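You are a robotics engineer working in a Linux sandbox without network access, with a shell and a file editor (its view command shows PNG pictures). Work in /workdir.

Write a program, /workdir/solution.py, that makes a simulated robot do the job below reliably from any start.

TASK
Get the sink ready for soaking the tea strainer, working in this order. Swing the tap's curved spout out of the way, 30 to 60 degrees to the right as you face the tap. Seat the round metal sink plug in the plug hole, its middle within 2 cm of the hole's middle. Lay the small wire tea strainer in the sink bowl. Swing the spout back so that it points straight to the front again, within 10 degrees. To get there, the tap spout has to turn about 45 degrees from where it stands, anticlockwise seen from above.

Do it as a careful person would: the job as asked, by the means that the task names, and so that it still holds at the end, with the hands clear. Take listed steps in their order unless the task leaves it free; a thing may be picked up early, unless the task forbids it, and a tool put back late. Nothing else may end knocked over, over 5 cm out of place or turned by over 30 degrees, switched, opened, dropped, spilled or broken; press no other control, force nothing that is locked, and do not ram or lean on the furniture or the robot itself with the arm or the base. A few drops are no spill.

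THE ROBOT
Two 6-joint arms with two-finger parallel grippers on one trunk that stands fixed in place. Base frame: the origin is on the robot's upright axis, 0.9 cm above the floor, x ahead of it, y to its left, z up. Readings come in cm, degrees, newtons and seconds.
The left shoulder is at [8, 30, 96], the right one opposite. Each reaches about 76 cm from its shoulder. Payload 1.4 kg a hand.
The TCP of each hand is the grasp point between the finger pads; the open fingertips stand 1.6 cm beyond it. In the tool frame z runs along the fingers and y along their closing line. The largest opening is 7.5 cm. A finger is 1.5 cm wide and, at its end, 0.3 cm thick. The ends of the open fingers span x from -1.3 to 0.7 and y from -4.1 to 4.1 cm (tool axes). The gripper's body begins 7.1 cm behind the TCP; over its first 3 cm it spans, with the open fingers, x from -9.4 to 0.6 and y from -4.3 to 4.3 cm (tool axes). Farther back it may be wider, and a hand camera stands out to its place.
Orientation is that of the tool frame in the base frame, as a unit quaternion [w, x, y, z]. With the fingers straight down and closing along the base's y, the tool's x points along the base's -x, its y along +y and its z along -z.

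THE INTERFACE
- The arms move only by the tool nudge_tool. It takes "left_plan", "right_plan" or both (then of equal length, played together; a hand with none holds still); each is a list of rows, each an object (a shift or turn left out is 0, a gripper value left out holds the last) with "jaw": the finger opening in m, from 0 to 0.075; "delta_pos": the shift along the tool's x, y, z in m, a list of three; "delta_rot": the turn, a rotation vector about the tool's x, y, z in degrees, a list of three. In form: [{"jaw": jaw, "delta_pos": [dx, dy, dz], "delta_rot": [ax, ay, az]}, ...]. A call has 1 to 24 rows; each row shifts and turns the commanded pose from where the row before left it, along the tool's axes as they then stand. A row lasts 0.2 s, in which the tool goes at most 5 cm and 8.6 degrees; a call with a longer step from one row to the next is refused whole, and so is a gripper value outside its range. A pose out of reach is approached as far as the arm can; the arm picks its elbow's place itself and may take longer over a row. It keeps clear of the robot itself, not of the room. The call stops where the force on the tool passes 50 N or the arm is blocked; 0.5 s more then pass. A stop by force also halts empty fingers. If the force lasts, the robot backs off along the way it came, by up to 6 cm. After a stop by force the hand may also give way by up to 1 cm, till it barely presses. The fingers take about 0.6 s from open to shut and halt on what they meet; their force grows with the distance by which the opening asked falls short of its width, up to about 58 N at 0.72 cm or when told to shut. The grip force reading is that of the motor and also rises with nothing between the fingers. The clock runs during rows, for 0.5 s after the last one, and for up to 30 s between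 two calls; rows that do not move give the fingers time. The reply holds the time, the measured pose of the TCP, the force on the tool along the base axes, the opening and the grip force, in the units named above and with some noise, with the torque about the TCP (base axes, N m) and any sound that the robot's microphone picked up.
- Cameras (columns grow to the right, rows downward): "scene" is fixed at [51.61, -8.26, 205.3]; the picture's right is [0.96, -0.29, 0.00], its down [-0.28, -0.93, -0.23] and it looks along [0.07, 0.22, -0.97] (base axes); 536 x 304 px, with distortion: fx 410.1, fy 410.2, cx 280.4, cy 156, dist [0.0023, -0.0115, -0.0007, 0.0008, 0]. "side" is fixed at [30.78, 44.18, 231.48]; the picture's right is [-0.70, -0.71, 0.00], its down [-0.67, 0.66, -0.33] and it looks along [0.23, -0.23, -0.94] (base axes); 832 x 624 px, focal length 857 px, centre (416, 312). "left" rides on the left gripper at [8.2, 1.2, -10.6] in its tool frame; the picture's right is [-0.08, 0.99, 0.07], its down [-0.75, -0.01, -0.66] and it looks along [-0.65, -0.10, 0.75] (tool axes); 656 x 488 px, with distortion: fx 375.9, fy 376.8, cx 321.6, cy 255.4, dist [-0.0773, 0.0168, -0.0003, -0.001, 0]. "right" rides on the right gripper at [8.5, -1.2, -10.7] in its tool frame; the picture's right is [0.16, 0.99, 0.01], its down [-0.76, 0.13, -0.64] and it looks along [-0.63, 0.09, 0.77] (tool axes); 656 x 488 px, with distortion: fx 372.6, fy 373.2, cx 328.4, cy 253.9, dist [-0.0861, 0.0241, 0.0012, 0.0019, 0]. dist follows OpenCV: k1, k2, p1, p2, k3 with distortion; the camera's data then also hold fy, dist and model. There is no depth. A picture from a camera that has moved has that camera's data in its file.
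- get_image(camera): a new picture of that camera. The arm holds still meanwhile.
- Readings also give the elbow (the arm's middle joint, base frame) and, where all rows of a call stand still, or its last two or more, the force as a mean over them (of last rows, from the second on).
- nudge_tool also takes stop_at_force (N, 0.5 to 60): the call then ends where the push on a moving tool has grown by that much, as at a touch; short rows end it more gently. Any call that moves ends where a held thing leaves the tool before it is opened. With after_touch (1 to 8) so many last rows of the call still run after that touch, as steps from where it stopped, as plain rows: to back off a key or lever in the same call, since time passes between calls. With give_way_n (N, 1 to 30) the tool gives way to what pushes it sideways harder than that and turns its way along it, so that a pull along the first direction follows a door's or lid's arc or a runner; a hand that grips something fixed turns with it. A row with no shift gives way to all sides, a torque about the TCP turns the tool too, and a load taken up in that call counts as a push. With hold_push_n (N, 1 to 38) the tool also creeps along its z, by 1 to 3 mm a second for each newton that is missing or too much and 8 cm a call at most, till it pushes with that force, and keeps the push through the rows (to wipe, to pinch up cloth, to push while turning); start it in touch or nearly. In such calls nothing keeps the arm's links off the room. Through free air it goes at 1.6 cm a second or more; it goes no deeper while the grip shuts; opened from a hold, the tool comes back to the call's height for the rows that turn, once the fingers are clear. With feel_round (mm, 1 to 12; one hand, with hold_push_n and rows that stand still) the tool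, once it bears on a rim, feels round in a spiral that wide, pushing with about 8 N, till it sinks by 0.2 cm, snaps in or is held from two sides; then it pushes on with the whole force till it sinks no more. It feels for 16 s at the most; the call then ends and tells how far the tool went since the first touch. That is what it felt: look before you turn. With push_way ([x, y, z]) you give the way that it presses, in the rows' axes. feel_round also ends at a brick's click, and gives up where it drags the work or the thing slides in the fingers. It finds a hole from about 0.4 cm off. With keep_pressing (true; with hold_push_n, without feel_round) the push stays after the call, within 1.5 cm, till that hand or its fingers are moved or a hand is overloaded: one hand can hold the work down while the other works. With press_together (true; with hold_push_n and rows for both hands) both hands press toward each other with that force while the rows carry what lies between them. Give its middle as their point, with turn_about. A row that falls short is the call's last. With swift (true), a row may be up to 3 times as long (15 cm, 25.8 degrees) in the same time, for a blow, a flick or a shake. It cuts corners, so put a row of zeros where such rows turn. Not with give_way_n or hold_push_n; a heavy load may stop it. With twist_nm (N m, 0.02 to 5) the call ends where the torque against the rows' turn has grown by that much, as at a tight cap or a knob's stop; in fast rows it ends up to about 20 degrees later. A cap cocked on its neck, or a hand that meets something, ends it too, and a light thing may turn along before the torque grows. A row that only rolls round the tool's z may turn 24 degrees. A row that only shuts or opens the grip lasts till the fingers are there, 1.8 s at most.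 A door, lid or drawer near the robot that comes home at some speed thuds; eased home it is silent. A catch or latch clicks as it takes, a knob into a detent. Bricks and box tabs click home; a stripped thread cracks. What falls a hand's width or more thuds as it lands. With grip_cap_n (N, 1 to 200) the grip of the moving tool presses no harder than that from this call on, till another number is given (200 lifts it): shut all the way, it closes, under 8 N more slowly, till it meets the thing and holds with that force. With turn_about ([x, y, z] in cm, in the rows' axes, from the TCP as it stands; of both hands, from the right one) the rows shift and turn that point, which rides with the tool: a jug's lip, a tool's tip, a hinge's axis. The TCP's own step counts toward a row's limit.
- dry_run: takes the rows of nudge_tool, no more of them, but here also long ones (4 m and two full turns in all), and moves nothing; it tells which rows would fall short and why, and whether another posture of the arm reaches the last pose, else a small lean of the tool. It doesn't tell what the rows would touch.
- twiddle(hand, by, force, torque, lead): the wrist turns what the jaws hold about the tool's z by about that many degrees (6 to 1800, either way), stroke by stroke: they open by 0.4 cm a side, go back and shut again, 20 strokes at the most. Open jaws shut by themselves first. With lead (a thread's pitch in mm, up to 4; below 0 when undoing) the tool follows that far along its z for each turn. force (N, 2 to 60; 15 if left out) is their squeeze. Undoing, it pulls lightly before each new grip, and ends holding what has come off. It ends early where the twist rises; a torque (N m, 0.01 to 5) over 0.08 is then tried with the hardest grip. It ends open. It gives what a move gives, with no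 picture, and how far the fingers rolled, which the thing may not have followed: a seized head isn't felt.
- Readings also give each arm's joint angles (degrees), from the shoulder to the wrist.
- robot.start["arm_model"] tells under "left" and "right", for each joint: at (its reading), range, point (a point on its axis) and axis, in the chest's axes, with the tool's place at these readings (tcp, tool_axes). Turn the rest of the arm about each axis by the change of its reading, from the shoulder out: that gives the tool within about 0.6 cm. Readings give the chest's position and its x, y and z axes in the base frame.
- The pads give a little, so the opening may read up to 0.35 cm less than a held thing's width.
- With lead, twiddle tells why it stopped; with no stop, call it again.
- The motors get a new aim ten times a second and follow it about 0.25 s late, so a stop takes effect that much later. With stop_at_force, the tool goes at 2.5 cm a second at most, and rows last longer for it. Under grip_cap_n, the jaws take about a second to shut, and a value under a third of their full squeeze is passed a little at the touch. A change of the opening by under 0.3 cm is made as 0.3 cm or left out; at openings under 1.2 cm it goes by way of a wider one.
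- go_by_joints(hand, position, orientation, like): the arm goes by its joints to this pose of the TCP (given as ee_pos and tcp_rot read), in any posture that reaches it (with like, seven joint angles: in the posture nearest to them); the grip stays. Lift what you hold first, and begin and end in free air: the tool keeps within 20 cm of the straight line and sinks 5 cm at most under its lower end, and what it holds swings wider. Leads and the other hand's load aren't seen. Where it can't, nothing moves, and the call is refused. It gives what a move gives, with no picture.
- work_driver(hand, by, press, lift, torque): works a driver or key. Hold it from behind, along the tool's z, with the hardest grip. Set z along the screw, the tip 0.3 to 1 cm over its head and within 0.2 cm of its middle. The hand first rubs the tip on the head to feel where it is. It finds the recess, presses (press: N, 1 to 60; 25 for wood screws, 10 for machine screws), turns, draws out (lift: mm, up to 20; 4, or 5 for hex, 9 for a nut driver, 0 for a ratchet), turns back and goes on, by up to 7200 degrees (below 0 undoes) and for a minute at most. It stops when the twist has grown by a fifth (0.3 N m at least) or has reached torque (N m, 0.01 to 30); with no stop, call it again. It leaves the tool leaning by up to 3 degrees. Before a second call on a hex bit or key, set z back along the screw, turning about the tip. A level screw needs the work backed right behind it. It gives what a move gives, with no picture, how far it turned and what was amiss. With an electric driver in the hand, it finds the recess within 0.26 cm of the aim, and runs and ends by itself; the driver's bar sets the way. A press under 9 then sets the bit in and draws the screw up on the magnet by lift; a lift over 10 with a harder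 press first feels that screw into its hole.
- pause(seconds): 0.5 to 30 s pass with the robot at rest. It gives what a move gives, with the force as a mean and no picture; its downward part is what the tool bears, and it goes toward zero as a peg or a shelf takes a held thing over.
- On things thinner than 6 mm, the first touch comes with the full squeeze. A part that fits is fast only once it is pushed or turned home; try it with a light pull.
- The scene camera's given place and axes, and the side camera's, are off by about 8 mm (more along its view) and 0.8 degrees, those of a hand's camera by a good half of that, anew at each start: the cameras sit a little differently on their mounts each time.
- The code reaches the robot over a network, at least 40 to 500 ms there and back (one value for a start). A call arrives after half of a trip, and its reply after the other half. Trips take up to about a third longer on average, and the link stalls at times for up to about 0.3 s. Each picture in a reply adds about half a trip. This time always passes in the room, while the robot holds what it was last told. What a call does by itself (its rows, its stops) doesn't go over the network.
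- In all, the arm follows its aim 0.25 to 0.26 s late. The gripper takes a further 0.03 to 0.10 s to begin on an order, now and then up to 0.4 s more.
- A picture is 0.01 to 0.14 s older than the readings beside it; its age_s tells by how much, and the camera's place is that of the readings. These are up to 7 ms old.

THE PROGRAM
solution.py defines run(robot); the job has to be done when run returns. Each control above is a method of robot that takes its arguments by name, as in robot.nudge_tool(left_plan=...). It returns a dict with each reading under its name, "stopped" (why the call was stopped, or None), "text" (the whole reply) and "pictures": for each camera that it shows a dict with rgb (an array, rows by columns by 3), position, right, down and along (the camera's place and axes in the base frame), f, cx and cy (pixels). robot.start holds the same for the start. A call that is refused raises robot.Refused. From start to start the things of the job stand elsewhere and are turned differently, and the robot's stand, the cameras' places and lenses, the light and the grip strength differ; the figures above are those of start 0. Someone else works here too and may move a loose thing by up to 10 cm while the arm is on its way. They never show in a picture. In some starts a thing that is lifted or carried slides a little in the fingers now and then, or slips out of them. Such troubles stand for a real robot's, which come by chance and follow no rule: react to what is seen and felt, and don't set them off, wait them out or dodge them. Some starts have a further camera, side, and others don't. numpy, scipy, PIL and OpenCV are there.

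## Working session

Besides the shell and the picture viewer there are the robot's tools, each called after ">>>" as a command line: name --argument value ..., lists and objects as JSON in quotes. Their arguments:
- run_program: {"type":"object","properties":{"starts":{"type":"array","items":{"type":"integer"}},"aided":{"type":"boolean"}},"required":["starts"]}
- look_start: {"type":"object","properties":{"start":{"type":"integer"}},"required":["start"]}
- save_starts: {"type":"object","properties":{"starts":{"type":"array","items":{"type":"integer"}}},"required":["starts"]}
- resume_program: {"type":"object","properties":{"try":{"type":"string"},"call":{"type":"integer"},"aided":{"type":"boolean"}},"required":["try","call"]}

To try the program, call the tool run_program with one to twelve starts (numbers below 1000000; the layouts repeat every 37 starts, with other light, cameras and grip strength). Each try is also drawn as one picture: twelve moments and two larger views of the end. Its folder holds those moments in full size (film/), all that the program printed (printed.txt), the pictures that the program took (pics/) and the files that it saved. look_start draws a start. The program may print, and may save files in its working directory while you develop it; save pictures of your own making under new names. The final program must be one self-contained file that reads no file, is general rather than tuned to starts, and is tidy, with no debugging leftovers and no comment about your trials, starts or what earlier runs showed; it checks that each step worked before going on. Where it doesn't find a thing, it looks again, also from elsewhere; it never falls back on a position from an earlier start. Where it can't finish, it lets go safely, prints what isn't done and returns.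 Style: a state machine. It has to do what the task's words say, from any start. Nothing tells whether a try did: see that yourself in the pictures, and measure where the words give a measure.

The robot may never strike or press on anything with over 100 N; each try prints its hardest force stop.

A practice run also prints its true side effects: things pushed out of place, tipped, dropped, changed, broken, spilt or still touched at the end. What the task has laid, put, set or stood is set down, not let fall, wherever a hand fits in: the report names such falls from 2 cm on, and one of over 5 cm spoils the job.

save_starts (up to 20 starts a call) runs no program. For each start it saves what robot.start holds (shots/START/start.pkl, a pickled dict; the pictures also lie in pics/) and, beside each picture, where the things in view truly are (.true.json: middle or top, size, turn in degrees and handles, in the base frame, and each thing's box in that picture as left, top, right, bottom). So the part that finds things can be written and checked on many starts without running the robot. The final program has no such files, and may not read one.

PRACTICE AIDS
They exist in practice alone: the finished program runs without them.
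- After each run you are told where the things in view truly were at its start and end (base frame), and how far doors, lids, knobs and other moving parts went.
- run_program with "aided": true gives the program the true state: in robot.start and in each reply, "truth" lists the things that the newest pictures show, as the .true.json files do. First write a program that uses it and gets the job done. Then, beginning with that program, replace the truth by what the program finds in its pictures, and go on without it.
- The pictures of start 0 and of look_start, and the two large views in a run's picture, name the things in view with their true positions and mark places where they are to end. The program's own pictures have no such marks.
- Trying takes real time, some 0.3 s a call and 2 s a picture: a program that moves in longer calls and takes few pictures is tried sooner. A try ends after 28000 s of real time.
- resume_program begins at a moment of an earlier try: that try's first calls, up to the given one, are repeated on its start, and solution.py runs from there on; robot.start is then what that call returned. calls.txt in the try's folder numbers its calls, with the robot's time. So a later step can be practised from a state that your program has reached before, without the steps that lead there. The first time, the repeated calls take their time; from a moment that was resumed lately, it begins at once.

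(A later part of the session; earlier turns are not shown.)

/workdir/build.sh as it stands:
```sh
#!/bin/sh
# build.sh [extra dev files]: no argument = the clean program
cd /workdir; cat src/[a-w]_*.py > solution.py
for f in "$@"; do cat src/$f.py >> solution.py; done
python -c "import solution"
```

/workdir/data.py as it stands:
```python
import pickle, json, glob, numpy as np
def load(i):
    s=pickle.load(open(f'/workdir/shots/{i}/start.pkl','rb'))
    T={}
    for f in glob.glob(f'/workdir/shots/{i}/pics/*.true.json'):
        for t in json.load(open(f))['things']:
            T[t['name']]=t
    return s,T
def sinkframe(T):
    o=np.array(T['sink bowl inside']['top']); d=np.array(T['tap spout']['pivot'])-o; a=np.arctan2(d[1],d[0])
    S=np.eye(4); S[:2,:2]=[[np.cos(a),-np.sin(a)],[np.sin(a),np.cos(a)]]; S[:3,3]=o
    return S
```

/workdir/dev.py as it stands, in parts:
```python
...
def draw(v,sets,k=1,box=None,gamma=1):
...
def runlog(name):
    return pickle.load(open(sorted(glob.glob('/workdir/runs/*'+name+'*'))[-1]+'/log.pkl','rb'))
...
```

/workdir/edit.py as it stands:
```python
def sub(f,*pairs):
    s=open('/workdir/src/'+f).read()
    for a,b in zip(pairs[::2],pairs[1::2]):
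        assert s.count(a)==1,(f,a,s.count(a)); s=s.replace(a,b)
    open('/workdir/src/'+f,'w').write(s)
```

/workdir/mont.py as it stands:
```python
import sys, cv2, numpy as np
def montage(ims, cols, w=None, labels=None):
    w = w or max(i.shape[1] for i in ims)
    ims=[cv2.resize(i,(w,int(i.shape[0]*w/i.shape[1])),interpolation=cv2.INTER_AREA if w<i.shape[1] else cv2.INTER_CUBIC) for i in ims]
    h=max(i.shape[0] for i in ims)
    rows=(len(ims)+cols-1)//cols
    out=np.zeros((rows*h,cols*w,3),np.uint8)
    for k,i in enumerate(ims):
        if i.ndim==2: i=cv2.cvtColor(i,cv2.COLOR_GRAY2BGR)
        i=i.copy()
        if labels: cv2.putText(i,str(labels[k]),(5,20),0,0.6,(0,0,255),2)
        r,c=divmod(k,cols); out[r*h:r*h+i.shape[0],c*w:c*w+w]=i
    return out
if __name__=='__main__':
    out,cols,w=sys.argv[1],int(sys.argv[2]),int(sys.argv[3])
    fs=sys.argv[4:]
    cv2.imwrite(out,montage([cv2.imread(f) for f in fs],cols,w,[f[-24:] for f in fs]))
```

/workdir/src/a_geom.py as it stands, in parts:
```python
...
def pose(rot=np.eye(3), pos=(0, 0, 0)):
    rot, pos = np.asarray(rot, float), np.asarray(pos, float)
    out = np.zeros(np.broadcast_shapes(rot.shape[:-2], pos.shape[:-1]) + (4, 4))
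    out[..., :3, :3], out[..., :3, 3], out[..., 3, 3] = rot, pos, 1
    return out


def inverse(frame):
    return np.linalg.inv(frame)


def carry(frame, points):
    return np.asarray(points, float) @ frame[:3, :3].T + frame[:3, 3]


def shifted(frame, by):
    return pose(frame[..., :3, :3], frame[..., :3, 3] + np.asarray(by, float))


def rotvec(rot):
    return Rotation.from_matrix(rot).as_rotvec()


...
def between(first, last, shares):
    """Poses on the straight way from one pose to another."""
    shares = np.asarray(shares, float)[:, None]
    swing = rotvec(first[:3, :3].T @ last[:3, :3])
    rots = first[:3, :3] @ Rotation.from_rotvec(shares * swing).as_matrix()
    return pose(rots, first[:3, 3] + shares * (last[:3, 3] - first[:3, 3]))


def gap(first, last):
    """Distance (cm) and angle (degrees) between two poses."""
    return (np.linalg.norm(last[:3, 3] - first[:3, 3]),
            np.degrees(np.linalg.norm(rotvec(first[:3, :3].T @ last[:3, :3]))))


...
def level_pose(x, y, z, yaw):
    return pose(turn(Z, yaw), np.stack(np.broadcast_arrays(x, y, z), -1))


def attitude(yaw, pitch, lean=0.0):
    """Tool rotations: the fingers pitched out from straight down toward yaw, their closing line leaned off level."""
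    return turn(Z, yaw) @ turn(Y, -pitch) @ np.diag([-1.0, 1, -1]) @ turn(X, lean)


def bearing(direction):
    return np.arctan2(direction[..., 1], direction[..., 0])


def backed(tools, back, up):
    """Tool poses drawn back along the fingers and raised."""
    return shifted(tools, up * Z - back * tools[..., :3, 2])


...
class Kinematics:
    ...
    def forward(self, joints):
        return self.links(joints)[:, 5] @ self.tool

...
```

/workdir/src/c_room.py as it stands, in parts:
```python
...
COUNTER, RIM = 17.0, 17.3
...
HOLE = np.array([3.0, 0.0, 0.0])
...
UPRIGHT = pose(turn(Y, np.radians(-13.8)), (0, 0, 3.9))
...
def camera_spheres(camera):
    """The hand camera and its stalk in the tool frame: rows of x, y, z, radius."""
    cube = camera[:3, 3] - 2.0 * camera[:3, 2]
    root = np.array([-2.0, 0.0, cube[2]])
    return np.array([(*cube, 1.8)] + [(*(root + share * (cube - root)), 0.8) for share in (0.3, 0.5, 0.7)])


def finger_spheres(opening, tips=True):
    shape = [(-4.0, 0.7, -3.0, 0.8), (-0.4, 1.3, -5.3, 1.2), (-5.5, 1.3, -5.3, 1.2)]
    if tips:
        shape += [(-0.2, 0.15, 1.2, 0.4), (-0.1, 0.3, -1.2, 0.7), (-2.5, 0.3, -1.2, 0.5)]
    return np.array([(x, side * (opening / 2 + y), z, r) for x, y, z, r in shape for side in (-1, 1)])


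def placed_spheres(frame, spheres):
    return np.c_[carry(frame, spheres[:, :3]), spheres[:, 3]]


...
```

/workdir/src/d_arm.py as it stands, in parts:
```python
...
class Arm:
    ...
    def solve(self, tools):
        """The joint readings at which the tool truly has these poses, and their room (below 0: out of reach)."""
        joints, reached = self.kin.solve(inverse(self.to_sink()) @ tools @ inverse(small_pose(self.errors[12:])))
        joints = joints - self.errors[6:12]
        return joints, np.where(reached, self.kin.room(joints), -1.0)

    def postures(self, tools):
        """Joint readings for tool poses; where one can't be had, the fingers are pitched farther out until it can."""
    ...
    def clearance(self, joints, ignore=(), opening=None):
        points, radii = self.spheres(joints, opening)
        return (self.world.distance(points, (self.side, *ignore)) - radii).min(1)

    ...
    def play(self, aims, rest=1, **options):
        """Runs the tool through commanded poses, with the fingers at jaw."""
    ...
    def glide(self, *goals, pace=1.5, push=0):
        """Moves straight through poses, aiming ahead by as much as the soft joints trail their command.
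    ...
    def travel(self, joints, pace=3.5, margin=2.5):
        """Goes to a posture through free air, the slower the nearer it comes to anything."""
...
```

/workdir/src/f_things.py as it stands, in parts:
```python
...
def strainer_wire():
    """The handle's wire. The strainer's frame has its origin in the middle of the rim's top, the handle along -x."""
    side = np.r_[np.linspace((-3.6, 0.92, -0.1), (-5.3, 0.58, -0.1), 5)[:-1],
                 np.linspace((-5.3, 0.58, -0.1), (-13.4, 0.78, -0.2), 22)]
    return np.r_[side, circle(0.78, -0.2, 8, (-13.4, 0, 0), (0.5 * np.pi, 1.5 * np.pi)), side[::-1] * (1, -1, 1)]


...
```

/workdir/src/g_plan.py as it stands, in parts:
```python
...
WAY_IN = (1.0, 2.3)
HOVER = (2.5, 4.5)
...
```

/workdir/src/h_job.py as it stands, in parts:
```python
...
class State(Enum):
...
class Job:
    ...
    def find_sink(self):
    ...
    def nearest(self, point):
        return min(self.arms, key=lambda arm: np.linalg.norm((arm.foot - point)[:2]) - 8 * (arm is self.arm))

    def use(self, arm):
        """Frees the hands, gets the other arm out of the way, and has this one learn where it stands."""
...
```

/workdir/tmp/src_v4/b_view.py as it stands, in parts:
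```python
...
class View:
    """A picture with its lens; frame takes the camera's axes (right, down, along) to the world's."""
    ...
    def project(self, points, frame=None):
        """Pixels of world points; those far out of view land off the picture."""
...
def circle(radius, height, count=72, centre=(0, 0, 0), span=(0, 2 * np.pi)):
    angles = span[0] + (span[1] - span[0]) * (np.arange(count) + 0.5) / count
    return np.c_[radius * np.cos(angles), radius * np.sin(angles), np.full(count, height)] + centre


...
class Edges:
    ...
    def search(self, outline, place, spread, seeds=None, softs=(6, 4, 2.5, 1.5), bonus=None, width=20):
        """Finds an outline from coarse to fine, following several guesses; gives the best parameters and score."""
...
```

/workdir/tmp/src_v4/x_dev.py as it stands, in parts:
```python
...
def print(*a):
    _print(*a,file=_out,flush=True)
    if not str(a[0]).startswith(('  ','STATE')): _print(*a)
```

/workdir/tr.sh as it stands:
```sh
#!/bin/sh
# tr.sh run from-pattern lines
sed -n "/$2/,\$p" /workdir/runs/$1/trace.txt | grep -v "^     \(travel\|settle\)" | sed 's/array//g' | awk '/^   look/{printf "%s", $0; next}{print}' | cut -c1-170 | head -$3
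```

```bash
cd /workdir && cat > t40.py <<'EOF'
from dev import *
ims=[]
for name in ('033_start2076','033_start2128','033_start2091','033_start2107','033_start2112'):
    L=runlog(name)
    for i,l in enumerate(L):
        if l['tag']==('drag_plug' if '2112' in name else 'take_strainer') and l['found']:
            v=View(l['pic']); v.frame=l['true']@l['cam']; F=l['found'][0][1]
            if '2112' in name:
                c=carry(inverse(l['S']),l['T']['plug']['centre'])*(1,1,0); sets=[(circle(3.38,.33,40,c),(0,255,0)),(circle(3.38,.33,40,F[:3,3]),(0,0,255))]
                t=pose(l['true'][:3,:3],(2,17,3.4))
                print('camera',placed_spheres(t,camera_spheres(l['cam']))@(0,0,1,-1),'fingers',placed_spheres(t,finger_spheres(3.25))@(0,0,1,-1))
            else:
                t=l['T']['tea strainer']; c=carry(inverse(l['S']),t['centre']); yaw=np.radians(t['yaw'])-bearing(l['S'][:3,0]); T=level_pose(c[0],c[1],COUNTER,yaw)@shifted(UPRIGHT,4.6*X)
                o=np.r_[circle(3.55,0,30),strainer_wire()[::2]]; sets=[(carry(T,o),(0,255,0)),(carry(F,o),(0,0,255))]; c=carry(T,-2*X)
            u=v.project(c); print(name,i,'%.2f %.2f'%(l['s'],l['found'][0][2]))
            ims.append(cv2.resize(draw(v,sets,1,(u[0]-170,u[1]-100,u[0]+170,u[1]+100),.7),(442,260)))
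            if '2112' in name: break
cv2.imwrite('tmp/m.png',montage(ims,3))
EOF
python t40.py
```

```text
033_start2076 10 0.79 0.35
033_start2076 12 0.89 0.35
033_start2128 10 0.00 0.14
033_start2128 12 0.00 0.18
033_start2091 10 0.00 0.28
033_start2107 10 0.71 0.17
033_start2107 12 0.68 0.42
camera [1.28 6.71 5.44 4.18] fingers [7.9  4.86 6.57 2.75 9.79 5.97 3.79 1.47 4.52 2.   6.24 3.72]
033_start2112 5 0.74 0.41
```

View /workdir/tmp/m.png

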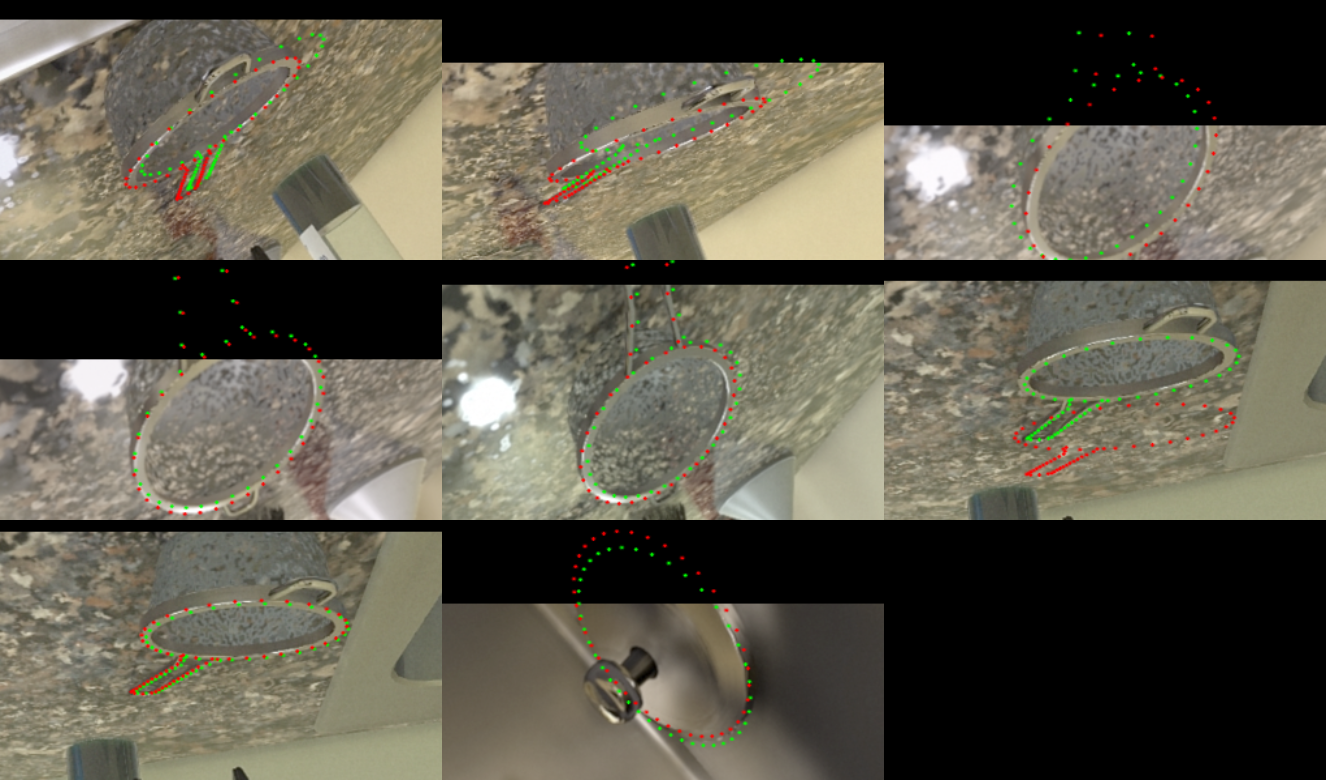

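```bash
cd /workdir; f(){ sed 's/array//g; s/ lag \[[^]]*\]//; s/   */ /g' | cut -c1-140; }; grep -A12 "STATE take_str" runs/033_start2076/trace.txt | f; grep -B3 -A6 -m1 "STATE take_str" runs/033_start2107/trace.txt | f; grep -A20 -m1 "STATE take_plug" runs/033_start2111/trace.txt | f;  ./tr.sh 033_start2111 "missed the plug" 7 | f
```

```text
STATE take_strainer
 plan left 4.9 [ -4.3 -29.7 20.6] y-78 p45 l23 0.5
 plan right 14.8 [ -4.2 -28. 21. ] y72 p49 l-24 0.5
 travel l t128 [ -5.6 -28.4 27. ] y-78 p45 l24 F [-8. 3. -2.] w 2.45 0.1 cl10.8 
 look 10 0.79 [ -5.5 -27.7 26.2] y-78 p45 l24
 FOUND fit 0.35 (([ -0.8, -34.2, 19.6]), 101, 1) truth (([ -0.2, -33.4, 19.7]), 102, 0)
 settle l t131 [ -6.1 -29.8 22.7] y-79 p45 l24 F [ 6. -2. 1.] w 2.45 0.0 cl7.4 
 settle l t133 [ -4.7 -30.6 20.4] y-78 p46 l25 F [-8. 4. -1.] w 2.45 0.1 cl5.0 
 settle l t134 [ -4.8 -30.4 19.7] y-78 p45 l24 F [-2. 2. -1.] w 2.45 0.1 cl4.4 
 settle l t136 [ -4.8 -30.3 20.7] y-79 p45 l25 F [-2. 1. -1.] w 2.45 0.0 cl5.3 
 settle l t138 [ -4.9 -30.2 20.2] y-79 p45 l24 F [-4. 2. -0.] w 2.45 0.0 cl4.9 
 set_jaw l t140 [ -5. -30.2 19.5] y-79 p45 l24 F [-2. -0. -1.] w 0.0 43.0 cl4.2 
Setback in take_strainer: the fingers missed the strainer
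--
STATE take_strainer
 plan left 5.7 [ -2.9 -30.3 20.3] y-62 p55 l10 0.5
 plan right 15.5 [ -2.5 -26.8 21. ] y49 p53 l-23 0.5
 travel l t161 [ -4.2 -28.8 27. ] y-62 p55 l11 F [-4. 2. -0.] w 2.79 0.2 cl8.9 
 look 12 0.89 [ -4.2 -29. 26.9] y-62 p55 l10
 FOUND fit 0.35 (([ -0.4, -34.7, 19.9]), 98, 1) truth (([ 0.4, -33.3, 19.7]), 98, 3)
 settle l t164 [ -4.8 -31.2 22.6] y-62 p53 l9 F [ 8. -3. 3.] w 2.79 0.1 cl4.6 
 settle l t166 [ -4.8 -31.3 23.7] y-62 p54 l10 F [-4. 2. -2.] w 2.79 0.1 cl5.3 
 settle l t167 [ -4.4 -31.1 22.9] y-62 p54 l10 F [ 6. -2. 1.] w 2.79 0.1 cl4.7 
 settle l t169 [ -4.9 -31.1 23.1] y-62 p53 l9 F [-3. 1. -1.] w 2.79 0.2 cl5.0 
 settle l t171 [ -3.6 -31.5 19.1] y-62 p53 l9 F [13. -6. 2.] w 2.79 0.3 cl1.7 
 settle l t173 [ -4. -31.6 19.2] y-62 p53 l9 F [-0. 0. -3.] w 2.79 0.1 cl1.8 
 settle l t175 [ -3.9 -31.6 21. ] y-62 p54 l10 F [-2. 2. -2.] w 2.79 0.0 cl2.8 
 travel l t127 [ -6.9 -34.5 31.7] y-119 p-24 l39 F [-6. 6. -3.] w 7.5 0.0 cl9.8 
 look 9 0.82 [ -6.8 -34.6 32.7] y-119 p-24 l39
 FOUND str 0.83 (([ 3.6, -35.2, 21.5]), 152, 1) truth (([ 3.4, -35.1, 19.7]), 152, 0)
STATE take_strainer
 plan left 3.6 [ -1.5 -36.1 22. ] y-18 p46 l0 0.5
 plan right 13.1 [ -0.4 -36.2 21.8] y2 p51 l12 0.5
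 travel l t140 [ -3.3 -35.8 27.8] y-18 p46 l1 F [ 1. -1. -0.] w 3.0 0.0 cl10.5 
 look 10 0.71 [ -3.1 -36.8 27.1] y-19 p45 l1
 FOUND fit 0.17 (([ 3.3, -35.5, 21.9]), 153, 1) truth (([ 3.4, -35.1, 19.7]), 152, 0)
Setback in take_strainer: the strainer does not show where it was
STATE take_plug
 plan left 7.7 [6.2 0.2 2.4] y-15 p50 l13 2.0
 plan right inf
 travel l t56 [4.3 0.6 9.2] y-15 p50 l14 F [-11. 1. 1.] w 4.12 0.1 cl5.2 
 look 5 0.71 [4. 0.6 8.9] y-15 p50 l13
 FOUND plug 0.81 [6.7 0.2 0. ] truth (([ 6.5, 0.3, -0.1]), 0)
 settle l t59 [ 5.7 -0.2 5.4] y-15 p50 l13 F [-16. 2. 2.] w 4.12 0.1 cl4.5 
 settle l t60 [ 5.2 -0.2 4.4] y-15 p49 l13 F [ 4. -0. -0.] w 4.12 0.0 cl3.7 
 settle l t61 [ 5.1 -0.3 4.7] y-15 p49 l13 F [ 5. 0. -1.] w 4.12 0.1 cl4.0 
 settle l t62 [ 6.2 -0.2 6.8] y-14 p52 l14 F [ 2. 0. -1.] w 4.12 0.1 cl5.4 
 settle l t64 [6.9 0.3 3.2] y-14 p51 l14 F [-9. -0. 4.] w 4.12 0.0 cl2.1 
 settle l t66 [6.5 0. 2.9] y-15 p51 l13 F [-7. -0. 1.] w 4.12 0.1 cl1.8 
 settle l t67 [6.6 0.2 2.8] y-15 p50 l13 F [-6. -0. 2.] w 4.12 0.0 cl1.9 
 settle l t68 [6.6 0.2 2.7] y-15 p51 l14 F [ 6. -0. -1.] w 4.12 0.4 cl1.6 
 set_jaw l t70 [6.6 0.2 2.8] y-15 p50 l14 F [ 6. -1. -1.] w 2.94 0.5 cl1.8 
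 settle l t71 [6.6 0.1 2.7] y-15 p51 l14 F [-4. 0. 2.] w 2.94 0.1 cl1.5 
 settle l t72 [6.3 0.2 2.8] y-15 p49 l13 F [2. 0. 0.] w 2.94 0.1 cl1.9 
 settle l t74 [6.7 0.2 2.4] y-15 p51 l14 F [ 7. -1. -1.] w 2.94 0.1 cl1.3 
 settle l t75 [6.3 0.3 2.6] y-15 p50 l13 F [2. 1. 0.] w 2.94 0.1 cl1.8 
 set_jaw l t77 [6.1 0.3 2.5] y-15 p49 l13 F [2. 0. 0.] w 0.0 41.4 cl1.9 
Setback in take_plug: the fingers missed the plug
Setback in take_plug: the fingers missed the plug
STATE find_plug
 release l t79 [6.3 0.5 2.6] y-14 p50 l13 F [5. 1. 0.] w 4.19 0.0 cl1.8 
 release l t81 [5. 0.3 8. ] y-14 p50 l13 F [ 8. -2. -2.] w 4.19 0.0 cl6.2 
 look 6 0.53 [ 3.6 1. 17.9] y-82 p7 l51 FOUND plug 0.76 [4.5 1.2 0. ] truth (([ 4.4, 1.2, -0.1]), 0)
 look 7 1.06 [-23.5 -2.9 33.1] y-22 p18 l19 FOUND plug 0.56 [4.8 1.3 0. ] truth (([ 4.4, 1.2, -0.1]), 0)
STATE take_plug
```

```bash
cd /workdir && cat > t41.py <<'EOF'
from dev import *
import re
for name,t0,t1 in (('033_start2111',55,78),('033_start2076',160,180)):
    M=pickle.load(open('runs/%s/moves.pkl'%name,'rb')); print(name)
    for m in M:
        t=float(re.search(r'time: (\S+)',m['text'])[1])
        if t0<t<t1: print('%.0f'%t,len(m['aims']),'cmd',np.degrees(m['cmd'][:4]).round(1),'q',np.degrees(m['q'][:4]).round(1),'qm-q',np.degrees(m['qm']-m['q'])[1:4].round(1),'cmd-qm',np.degrees(m['cmd']-m['qm']).round(1))
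EOF
python t41.py
```

```text
033_start2111
56 35 cmd [ 2.6 67.  47.4 17.9] q [ 2.5 66.4 47.3 18.1] qm-q [-0.1  0.3 -0.2] cmd-qm [ 0.1  0.7 -0.2  0.  -0.3  0.1]
59 6 cmd [ 3.5 76.1 37.1 19.2] q [ 3.3 76.4 35.3 20. ] qm-q [-0.   0.1 -0.1] cmd-qm [ 0.2 -0.2  1.7 -0.7  0.2  0. ]
60 2 cmd [ 3.5 74.7 39.2 18.4] q [ 3.3 76.4 37.1 19.5] qm-q [ 0.1 -0.4  0.2] cmd-qm [ 0.3 -1.8  2.5 -1.3  0.5  0. ]
61 2 cmd [ 3.6 73.6 40.  17.8] q [ 3.3 75.5 38.1 19.1] qm-q [-0.   0.1 -0.1] cmd-qm [ 0.3 -1.8  1.8 -1.2  0.6  0.2]
62 2 cmd [ 3.6 73.6 37.1 18.1] q [ 3.4 75.3 35.6 19. ] qm-q [ 0.  -0.2  0.3] cmd-qm [ 0.1 -1.7  1.7 -1.1  0.1  0.1]
64 6 cmd [ 2.9 85.4 24.7 22.5] q [ 2.9 86.1 21.2 23.4] qm-q [ 0.2 -0.6  0.4] cmd-qm [-0.1 -1.   4.  -1.3 -0.6 -0. ]
66 3 cmd [ 2.8 83.7 27.7 21.1] q [ 3.  83.9 26.2 21.4] qm-q [-0.4  0.7 -0.5] cmd-qm [-0.2  0.2  0.8  0.2 -0.3 -0.1]
67 2 cmd [ 2.7 85.4 24.7 22.5] q [ 2.9 85.  23.8 22.6] qm-q [ 0.2 -0.2  0.1] cmd-qm [-0.1  0.2  1.1 -0.2  0.2 -0.2]
68 2 cmd [ 2.8 84.2 26.2 22.1] q [ 3.  84.7 25.  21.3] qm-q [ 0.  -0.1  0.1] cmd-qm [-0.1 -0.5  1.3  0.7  0.4 -0. ]
70 1 cmd [ 2.8 84.2 26.2 22.1] q [ 3.  84.5 25.  21.7] qm-q [-0.  -0.   0.1] cmd-qm [-0.1 -0.3  1.2  0.3  0.3  0. ]
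71 2 cmd [ 2.8 84.6 26.3 22.6] q [ 3.1 83.8 27.1 20. ] qm-q [-0.  -0.1  0.1] cmd-qm [-0.3  0.8 -0.7  2.5  0.   0.1]
72 2 cmd [ 2.6 85.5 24.4 24.8] q [ 3.  84.7 24.2 23.4] qm-q [ 0.  -0.2  0.1] cmd-qm [-0.3  0.7  0.4  1.3 -0.2  0.2]
74 2 cmd [ 2.6 85.2 25.5 22.1] q [ 2.9 84.1 27.1 19.2] qm-q [0. 0. 0.] cmd-qm [-0.3  1.1 -1.6  2.9 -0.1  0.2]
75 2 cmd [ 2.6 85.8 23.4 24.9] q [ 2.9 84.5 25.  22.7] qm-q [ 0.1 -0.3  0.2] cmd-qm [-0.3  1.1 -1.3  2.  -0.   0. ]
77 1 cmd [ 2.6 85.8 23.4 24.9] q [ 2.9 85.7 22.2 25.1] qm-q [ 0.2 -0.4  0.3] cmd-qm [-0.3 -0.1  1.6 -0.5 -0.   0. ]
033_start2076
161 13 cmd [23.6 60.5 22.  43.1] q [23.9 60.1 21.4 43.4] qm-q [ 0.2 -0.4  0.2] cmd-qm [-0.3  0.2  1.1 -0.5 -0.5  0.5]
164 6 cmd [26.1 61.2 28.7 36.8] q [26.  61.  28.4 37.1] qm-q [ 0.1 -0.1  0. ] cmd-qm [ 0.1  0.1  0.4 -0.3  0.2  0.4]
166 2 cmd [26.  60.1 28.3 36.8] q [26.2 60.8 26.8 38. ] qm-q [-0.1  0.3 -0.2] cmd-qm [-0.1 -0.6  1.2 -1.   0.1  0.1]
167 2 cmd [25.8 60.  29.3 36. ] q [25.9 60.8 28.7 36.3] qm-q [ 0.3 -0.5  0.2] cmd-qm [-0.  -1.1  1.1 -0.5 -0.1  0.1]
169 2 cmd [25.9 59.5 29.1 37.1] q [26.1 60.5 28.3 37.5] qm-q [-0.2  0.3 -0.2] cmd-qm [-0.1 -0.8  0.4 -0.2 -0.3 -0.1]
171 4 cmd [25.8 63.8 30.2 32.6] q [25.8 64.5 29.7 32.3] qm-q [ 0. -0.  0.] cmd-qm [ 0.1 -0.8  0.6  0.3 -0.3 -0.1]
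173 3 cmd [26.  62.3 30.4 33.1] q [26.  64.1 29.7 33.3] qm-q [ 0.1 -0.1  0.1] cmd-qm [ 0.  -1.9  0.8 -0.3 -0.4 -0.2]
175 3 cmd [26.  61.2 30.6 32.6] q [26.  62.5 29.9 33.2] qm-q [-0.3  0.6 -0.4] cmd-qm [ 0.  -1.   0.2 -0.2 -0.5 -0.2]
176 2 cmd [26.  63.8 29.4 32.7] q [26.1 63.6 28.8 33. ] qm-q [ 0.3 -0.7  0.4] cmd-qm [-0.1 -0.2  1.3 -0.7 -0.4 -0. ]
180 1 cmd [26.  63.8 29.4 32.7] q [26.1 64.  27.3 33.3] qm-q [-0.2  0.4 -0.3] cmd-qm [-0.1 -0.1  1.7 -0.3 -0.3  0.3]
```

```bash
cd /workdir; cat > src/x6.py <<'EOF'

import pickle
def glide2(self,goal,ff,eased,cart,rest=1,least=6):
    far,_=gap(self.tool,goal); count=max(1,int(np.ceil(far)))
    if eased: count=max(least,int(np.ceil(1.6*far))+2)
    s=np.arange(1,count+1)/count
    if eased: s=s*s*(3-2*s)
    here=self.kin.solve(self.measured)[0]; joints=np.r_[here,self.postures(between(self.tool,goal,s))]
    off=np.r_[(self.commanded-self.measured)[:3,3],rotvec(self.commanded[:3,:3]@self.measured[:3,:3].T)]
    n=self.kin.forward(here+1e-4*np.eye(6)); h=self.kin.forward(here)[0]
    J=np.c_[(n-h)[:,:3,3],rotvec(n[:,:3,:3]@h[:3,:3].T)].T/1e-4
    P=np.diag((1.3*self.FRICTION)**2); lag=P@J.T@np.linalg.solve(J@P@J.T+np.diag([.2]*3+[.006]*3)**2,off)
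    step=joints[-1]-joints[0]
    more=np.clip(step/0.012,-1,1)*np.maximum(ff*self.FRICTION-np.sign(step)*lag,0)
    aims=self.kin.forward(joints[1:]+s[:,None]*more)
    self.play(pose(Rotation.from_rotvec(off[3:]).as_matrix()@aims[:,:3,:3],aims[:,:3,3]+off[:3]),rest=rest)
def run(robot):
    job=Job(robot); job.visits[State.FIND_SINK]=1; job.find_sink(); a=job.use(job.nearest(HOLE)); rng=np.random.default_rng(1); out=[]
    V={'A':lambda g:a.glide(g,pace=1.0),'B':lambda g:glide2(a,g,1,1,1),'C':lambda g:glide2(a,g,.6,1,1),'D':lambda g:glide2(a,g,1,1,1,3,9)}
    for dist,pitch in ((50,15),(60,30),(66,48),(69,55),(70.5,60)):
        for _ in range(3000):
            y=bearing(HOLE-a.foot)+rng.uniform(-.9,.9); t=pose(attitude(y,np.radians(pitch)),a.foot*(1,1,0)+dist*np.array([np.cos(y),np.sin(y),0])+rng.uniform(10,30)*Z)
            q,room=a.solve(np.array([t,backed(t,*HOVER)]))
            if room.min()>.08 and a.clearance(q).min()>4.5: break
        else: print('none',dist); continue
        for k,f in V.items():
            try:
                a.travel(a.postures(backed(t,8,8))[0]); a.travel(q[1])
                for name,g in (('in',backed(t,*WAY_IN)),('at',t)):
                    e=[]
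                    for i in range(4): f(g); e.append((a.tool-g)[:3,3])
                    out.append((dist,np.degrees(q[0,2]),k,name,np.array(e)))
            except Setback as s: print(dist,k,s)
    pickle.dump(out,open('out.pkl','wb'))
EOF
./build.sh x6 && echo built
```

```text
built
```

>>> run_program --starts '[2076,2111,2112,2107]' --aided true

```text
start 2076: the program ran to its end; ended at 432 s after 165 calls; force stops 0; side effects: none; picture: runs/034_start2076/film.png
truly, at the start (base frame, cm): tap spout middle [81.1, 29.2, 118.2], turned to 0.0 degrees (shut 0.0, open 60.0); plug middle [73.5, 35.3, 75.3], turned -30.0 degrees; kitchen sink plug hole top [68.4, 28.2, 74.0], turned -85.0 degrees; tea strainer middle [68.1, -5.4, 93.3], turned 107.0 degrees; sink bowl inside top [65.5, 27.9, 74.0], turned -85.0 degrees; sponge middle [45.9, -19.7, 92.6]; dish brush middle [67.2, -34.1, 92.9], turned -3.0 degrees; tap lever middle [89.4, 24.0, 98.2], turned to 0.0 degrees (shut 0.0, open 40.0); top sink unit drawer middle [65.2, -50.4, 78.6], slid to 0.0 (shut 0.0, open 47.5); dish cloth middle [62.6, -60.7, 91.0], its own corners [[44.8, -47.4, 91.1], [49.2, -77.3, 91.1], [79.4, -73.4, 91.1], [74.9, -43.5, 91.1]], 100% lying open
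truly, at the end (base frame, cm): tap spout middle [81.1, 29.2, 118.2], turned to 0.0 degrees (shut 0.0, open 60.0); plug middle [73.5, 35.3, 75.3], turned -30.0 degrees; kitchen sink plug hole top [68.4, 28.2, 74.0], turned -85.0 degrees; tea strainer middle [68.1, -5.4, 93.3], turned 107.0 degrees; sink bowl inside top [65.5, 27.9, 74.0], turned -85.0 degrees; sponge middle [45.9, -19.7, 92.6]; tap lever middle [89.4, 24.0, 98.2], turned to 0.0 degrees (shut 0.0, open 40.0); dish brush middle [67.2, -34.1, 92.9], turned -3.0 degrees; top sink unit drawer middle [65.2, -50.4, 78.6], slid to 0.0 (shut 0.0, open 47.5); washing-up liquid bottle middle [85.0, -21.7, 100.9], turned -50.0 degrees; dish cloth middle [62.6, -60.7, 91.0], its own corners [[44.8, -47.4, 91.1], [49.2, -77.3, 91.1], [79.4, -73.4, 91.1], [74.9, -43.5, 91.1]], 100% lying open
truly, parts that move: tap spout turns from 0 (shut) to 60 (open) degrees: 0 at the start, 0 to 0 on the way, 0 at the end; tap lever turns from 0 (shut) to 40 (open) degrees: 0 at the start, 0 to 0 on the way, 0 at the end; top sink unit drawer slides from 0 (shut) to 475 (open) mm: 0 at the start, 0 to 0 on the way, 0 at the end
none 60

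start 2111: the program ran to its end; ended at 185 s after 84 calls; force stops 0; side effects: none; picture: runs/034_start2111/film.png
truly, at the start (base frame, cm): tap spout middle [83.5, 25.3, 119.2], turned to 0.0 degrees (shut 0.0, open 60.0); plug middle [74.3, 26.3, 76.3], turned 71.0 degrees; kitchen sink plug hole top [70.8, 26.3, 75.0], turned -95.0 degrees; tea strainer middle [65.7, -11.3, 94.3], turned -34.0 degrees; sink bowl inside top [67.8, 26.6, 75.0], turned -95.0 degrees; dish cloth middle [50.1, -60.2, 92.1], its own corners [[34.8, -44.2, 92.1], [34.2, -74.4, 92.1], [64.5, -75.7, 92.1], [65.2, -45.4, 92.1]], 100% lying open; dish brush middle [52.0, -31.3, 94.0], turned 36.0 degrees; sponge middle [45.7, -17.5, 93.6]; top sink unit drawer middle [54.5, -50.6, 79.6], slid to 0.0 (shut 0.0, open 47.5)
truly, at the end (base frame, cm): tap spout middle [83.5, 25.3, 119.2], turned to 0.0 degrees (shut 0.0, open 60.0); plug middle [74.3, 26.3, 76.3], turned 71.0 degrees; kitchen sink plug hole top [70.8, 26.3, 75.0], turned -95.0 degrees; tea strainer middle [65.7, -11.3, 94.3], turned -34.0 degrees; sink bowl inside top [67.8, 26.6, 75.0], turned -95.0 degrees; tap lever middle [90.7, 18.7, 99.2], turned to 0.0 degrees (shut 0.0, open 40.0); dish cloth middle [50.1, -60.2, 92.1], its own corners [[34.8, -44.2, 92.1], [34.2, -74.4, 92.1], [64.5, -75.7, 92.1], [65.2, -45.4, 92.1]], 100% lying open; dish brush middle [52.0, -31.3, 94.0], turned 36.0 degrees; sponge middle [45.7, -17.5, 93.6]; top sink unit drawer middle [54.5, -50.6, 79.6], slid to 0.0 (shut 0.0, open 47.5); washing-up liquid bottle middle [82.6, -24.2, 101.9], turned -127.0 degrees
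truly, parts that move: tap spout turns from 0 (shut) to 60 (open) degrees: 0 at the start, 0 to 0 on the way, 0 at the end; top sink unit drawer slides from 0 (shut) to 475 (open) mm: 0 at the start, 0 to 0 on the way, 0 at the end; tap lever turns from 0 (shut) to 40 (open) degrees: 0 at the start, 0 to 0 on the way, 0 at the end
none 50
none 60
none 66

start 2112: the program ran to its end; ended at 447 s after 206 calls; force stops 0; side effects: none; picture: runs/034_start2112/film.png
truly, at the start (base frame, cm): tap spout middle [75.1, -56.3, 117.6], turned to 0.0 degrees (shut 0.0, open 60.0); plug middle [79.6, -33.9, 74.7], turned 170.0 degrees; kitchen sink plug hole top [66.7, -46.6, 73.4], turned -139.0 degrees; tea strainer middle [32.2, -72.9, 92.7], turned -98.0 degrees; sink bowl inside top [64.8, -44.4, 73.4], turned -139.0 degrees; sponge middle [16.8, -68.8, 92.0]; dish brush middle [10.2, -81.0, 92.4], turned -55.0 degrees; washing-up liquid bottle middle [35.2, -88.0, 100.3], turned 172.0 degrees; bottle cap middle [35.2, -88.0, 109.7], turned 172.0 degrees
truly, at the end (base frame, cm): tap spout middle [75.1, -56.3, 117.6], turned to 0.0 degrees (shut 0.0, open 60.0); plug middle [79.6, -33.9, 74.7], turned 170.0 degrees; kitchen sink plug hole top [66.7, -46.6, 73.4], turned -139.0 degrees; tea strainer middle [32.2, -72.9, 92.7], turned -98.0 degrees; sink bowl inside top [64.8, -44.4, 73.4], turned -139.0 degrees
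truly, parts that move: tap spout turns from 0 (shut) to 60 (open) degrees: 0 at the start, 0 to 0 on the way, 0 at the end; left sink unit sink cupboard door turns from 0 (shut) to 94 (open) degrees: 0 at the start, 0 to 0 on the way, 0 at the end; tap lever turns from 0 (shut) to 40 (open) degrees: 0 at the start, 0 to 0 on the way, 0 at the end

start 2107: the program ran to its end; ended at 299 s after 124 calls; force stops 0; side effects: none; picture: runs/034_start2107/film.png
truly, at the start (base frame, cm): tap spout middle [77.7, 37.5, 118.8], turned to 0.0 degrees (shut 0.0, open 60.0); plug middle [49.2, 54.0, 75.9], turned 12.0 degrees; kitchen sink plug hole top [65.0, 37.7, 74.6], turned -91.0 degrees; tea strainer middle [65.0, 2.6, 93.9], turned 151.0 degrees; sink bowl inside top [62.0, 37.7, 74.6], turned -91.0 degrees; dish cloth middle [50.3, -50.1, 91.7], its own corners [[33.9, -35.1, 91.7], [35.3, -65.4, 91.7], [65.7, -64.5, 91.7], [64.3, -34.3, 91.7]], 100% lying open; top sink unit drawer middle [54.0, -40.2, 79.2], slid to 0.0 (shut 0.0, open 47.5); sponge middle [46.0, -9.8, 93.2]
truly, at the end (base frame, cm): tap spout middle [77.7, 37.5, 118.8], turned to 0.0 degrees (shut 0.0, open 60.0); plug middle [49.2, 54.0, 75.9], turned 12.0 degrees; kitchen sink plug hole top [65.0, 37.7, 74.6], turned -91.0 degrees; tea strainer middle [65.0, 2.6, 93.9], turned 151.0 degrees; sink bowl inside top [62.0, 37.7, 74.6], turned -91.0 degrees; tap lever middle [85.4, 31.4, 98.8], turned to 0.0 degrees (shut 0.0, open 40.0); dish cloth middle [50.3, -50.1, 91.7], its own corners [[33.9, -35.1, 91.7], [35.3, -65.4, 91.7], [65.7, -64.5, 91.7], [64.3, -34.3, 91.7]], 100% lying open; top sink unit drawer middle [54.0, -40.2, 79.2], slid to 0.0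 (shut 0.0, open 47.5); sponge middle [46.0, -9.8, 93.2]
truly, parts that move: tap spout turns from 0 (shut) to 60 (open) degrees: 0 at the start, 0 to 0 on the way, 0 at the end; top sink unit drawer slides from 0 (shut) to 475 (open) mm: 0 at the start, 0 to 0 on the way, 0 at the end; tap lever turns from 0 (shut) to 40 (open) degrees: 0 at the start, 0 to 0 on the way, 0 at the end
none 60
none 70.5
```

```bash
cd /workdir && cat > t42.py <<'EOF'
from dev import *
O=sum([pickle.load(open(d+'/out.pkl','rb')) for d in glob.glob('runs/%s_*'%sys.argv[1])],[])
for name in ('in','at'):
    for k in sorted({o[2] for o in O}):
        E=np.array([o[4] for o in O if o[2]==k and o[3]==name]); n=np.linalg.norm(E,axis=2)
        print(name,k,len(E),'mean',n.mean(0),'max',n.max(0),'z1 %.2f+-%.2f'%(E[:,0,2].mean(),E[:,0,2].std()),'best',n.min(1).max().round(2))
print(sorted({(o[0],round(o[1])) for o in O}))
EOF
python t42.py 034
```

```text
in A 14 mean [0.41 0.46 0.57 0.42] max [1.93 1.24 1.37 1.37] z1 -0.17+-0.54 best 0.46
in B 14 mean [0.27 0.46 0.42 0.31] max [0.52 0.9  1.06 0.66] z1 -0.07+-0.19 best 0.32
in C 14 mean [0.25 0.37 0.45 0.44] max [0.66 0.9  1.03 0.93] z1 0.01+-0.23 best 0.26
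in D 14 mean [0.23 0.42 0.5  0.44] max [0.56 0.99 0.81 0.85] z1 -0.11+-0.21 best 0.56
at A 14 mean [0.57 0.53 0.22 0.33] max [1.35 2.   0.44 0.86] z1 -0.09+-0.68 best 0.31
at B 14 mean [0.23 0.27 0.39 0.33] max [0.44 0.79 1.07 0.81] z1 -0.10+-0.18 best 0.26
at C 14 mean [0.33 0.35 0.64 0.38] max [0.72 1.15 1.47 1.19] z1 0.16+-0.28 best 0.48
at D 14 mean [0.27 0.38 0.41 0.42] max [0.71 1.53 0.84 0.95] z1 -0.07+-0.27 best 0.42
[(50, 49), (50, 50), (50, 52), (60, 34), (66, 30), (66, 34), (66, 40), (69, 27), (69, 30), (69, 33), (70.5, 32), (70.5, 40), (70.5, 42)]
```

```bash
cd /workdir && python - <<'EOF'
from edit import sub
sub('x6.py',"V={'A':lambda g:a.glide(g,pace=1.0),'B':lambda g:glide2(a,g,1,1,1),'C':lambda g:glide2(a,g,.6,1,1),'D':lambda g:glide2(a,g,1,1,1,3,9)}",
"V={'hold':lambda g:a.play([a.commanded],rest=6),'ff0':lambda g:glide2(a,g,-9,1,1),'ff.3':lambda g:glide2(a,g,.3,1,1)}",
"for i in range(4): f(g); e.append((a.tool-g)[:3,3])","for i in range(4): (f(g) if i else glide2(a,g,.9,1,1)); e.append((a.tool-g)[:3,3]); Q.append(np.degrees(np.r_[a.kin.solve(a.commanded)[0][0,1:4],a.joints[1:4]]))",
"                    e=[]\n","                    e=[]; Q=[]\n","np.array(e)))","np.array(e),np.array(Q)))","rng.uniform(10,30)","rng.uniform(6,36)")
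EOF
./build.sh x6 && echo built
```

```text
built
```

```bash
cd /workdir && ls && wc -l src/*.py && cat build.sh && cat src/x6.py && cat t42.py
```

```text
build.sh
bundle.py
chk.py
data.py
dev.py
edit.py
mont.py
pics
prep.py
q.py
runs
shots
showlog.py
solution.py
src
start0
t1.py
t10.py
t11.py
t12.py
t13.py
t14.py
t15.py
t16.py
t17.py
t18.py
t19.py
t2.py
t20.py
t21.py
t22.py
t23.py
t24.py
t25.py
t26.py
t27.py
t28.py
t29.py
t3.py
t30.py
t31.py
t32.py
t33.py
t34.py
t35.py
t36.py
t37.py
t38.py
t39.py
t4.py
t40.py
t41.py
t42.py
t5.py
t6.py
t7.py
t8.py
t9.py
tmp
tr.sh
trace.txt
tune.py
  167 src/a_geom.py
  189 src/b_view.py
  100 src/c_room.py
  343 src/d_arm.py
  116 src/e_find.py
  133 src/f_things.py
  209 src/g_plan.py
  339 src/h_job.py
   23 src/x1.py
   32 src/x2.py
   23 src/x3.py
   13 src/x4.py
   25 src/x5.py
   34 src/x6.py
    4 src/x_blind.py
   30 src/x_common.py
   74 src/x_dev.py
   16 src/x_drop.py
    3 src/x_noside.py
   11 src/x_resume.py
 1884 total
#!/bin/sh
# build.sh [extra dev files]: no argument = the clean program
cd /workdir; cat src/[a-w]_*.py > solution.py
for f in "$@"; do cat src/$f.py >> solution.py; done
python -c "import solution"

import pickle
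def glide2(self,goal,ff,eased,cart,rest=1,least=6):
    far,_=gap(self.tool,goal); count=max(1,int(np.ceil(far)))
    if eased: count=max(least,int(np.ceil(1.6*far))+2)
    s=np.arange(1,count+1)/count
    if eased: s=s*s*(3-2*s)
    here=self.kin.solve(self.measured)[0]; joints=np.r_[here,self.postures(between(self.tool,goal,s))]
    off=np.r_[(self.commanded-self.measured)[:3,3],rotvec(self.commanded[:3,:3]@self.measured[:3,:3].T)]
    n=self.kin.forward(here+1e-4*np.eye(6)); h=self.kin.forward(here)[0]
    J=np.c_[(n-h)[:,:3,3],rotvec(n[:,:3,:3]@h[:3,:3].T)].T/1e-4
    P=np.diag((1.3*self.FRICTION)**2); lag=P@J.T@np.linalg.solve(J@P@J.T+np.diag([.2]*3+[.006]*3)**2,off)
    step=joints[-1]-joints[0]
    more=np.clip(step/0.012,-1,1)*np.maximum(ff*self.FRICTION-np.sign(step)*lag,0)
    aims=self.kin.forward(joints[1:]+s[:,None]*more)
    self.play(pose(Rotation.from_rotvec(off[3:]).as_matrix()@aims[:,:3,:3],aims[:,:3,3]+off[:3]),rest=rest)
def run(robot):
    job=Job(robot); job.visits[State.FIND_SINK]=1; job.find_sink(); a=job.use(job.nearest(HOLE)); rng=np.random.default_rng(1); out=[]
    V={'hold':lambda g:a.play([a.commanded],rest=6),'ff0':lambda g:glide2(a,g,-9,1,1),'ff.3':lambda g:glide2(a,g,.3,1,1)}
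    for dist,pitch in ((50,15),(60,30),(66,48),(69,55),(70.5,60)):
        for _ in range(3000):
            y=bearing(HOLE-a.foot)+rng.uniform(-.9,.9); t=pose(attitude(y,np.radians(pitch)),a.foot*(1,1,0)+dist*np.array([np.cos(y),np.sin(y),0])+rng.uniform(6,36)*Z)
            q,room=a.solve(np.array([t,backed(t,*HOVER)]))
            if room.min()>.08 and a.clearance(q).min()>4.5: break
        else: print('none',dist); continue
        for k,f in V.items():
            try:
                a.travel(a.postures(backed(t,8,8))[0]); a.travel(q[1])
                for name,g in (('in',backed(t,*WAY_IN)),('at',t)):
                    e=[]; Q=[]
                    for i in range(4): (f(g) if i else glide2(a,g,.9,1,1)); e.append((a.tool-g)[:3,3]); Q.append(np.degrees(np.r_[a.kin.solve(a.commanded)[0][0,1:4],a.joints[1:4]]))
                    out.append((dist,np.degrees(q[0,2]),k,name,np.array(e),np.array(Q)))
            except Setback as s: print(dist,k,s)
    pickle.dump(out,open('out.pkl','wb'))
from dev import *
O=sum([pickle.load(open(d+'/out.pkl','rb')) for d in glob.glob('runs/%s_*'%sys.argv[1])],[])
for name in ('in','at'):
    for k in sorted({o[2] for o in O}):
        E=np.array([o[4] for o in O if o[2]==k and o[3]==name]); n=np.linalg.norm(E,axis=2)
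        print(name,k,len(E),'mean',n.mean(0),'max',n.max(0),'z1 %.2f+-%.2f'%(E[:,0,2].mean(),E[:,0,2].std()),'best',n.min(1).max().round(2))
print(sorted({(o[0],round(o[1])) for o in O}))
```

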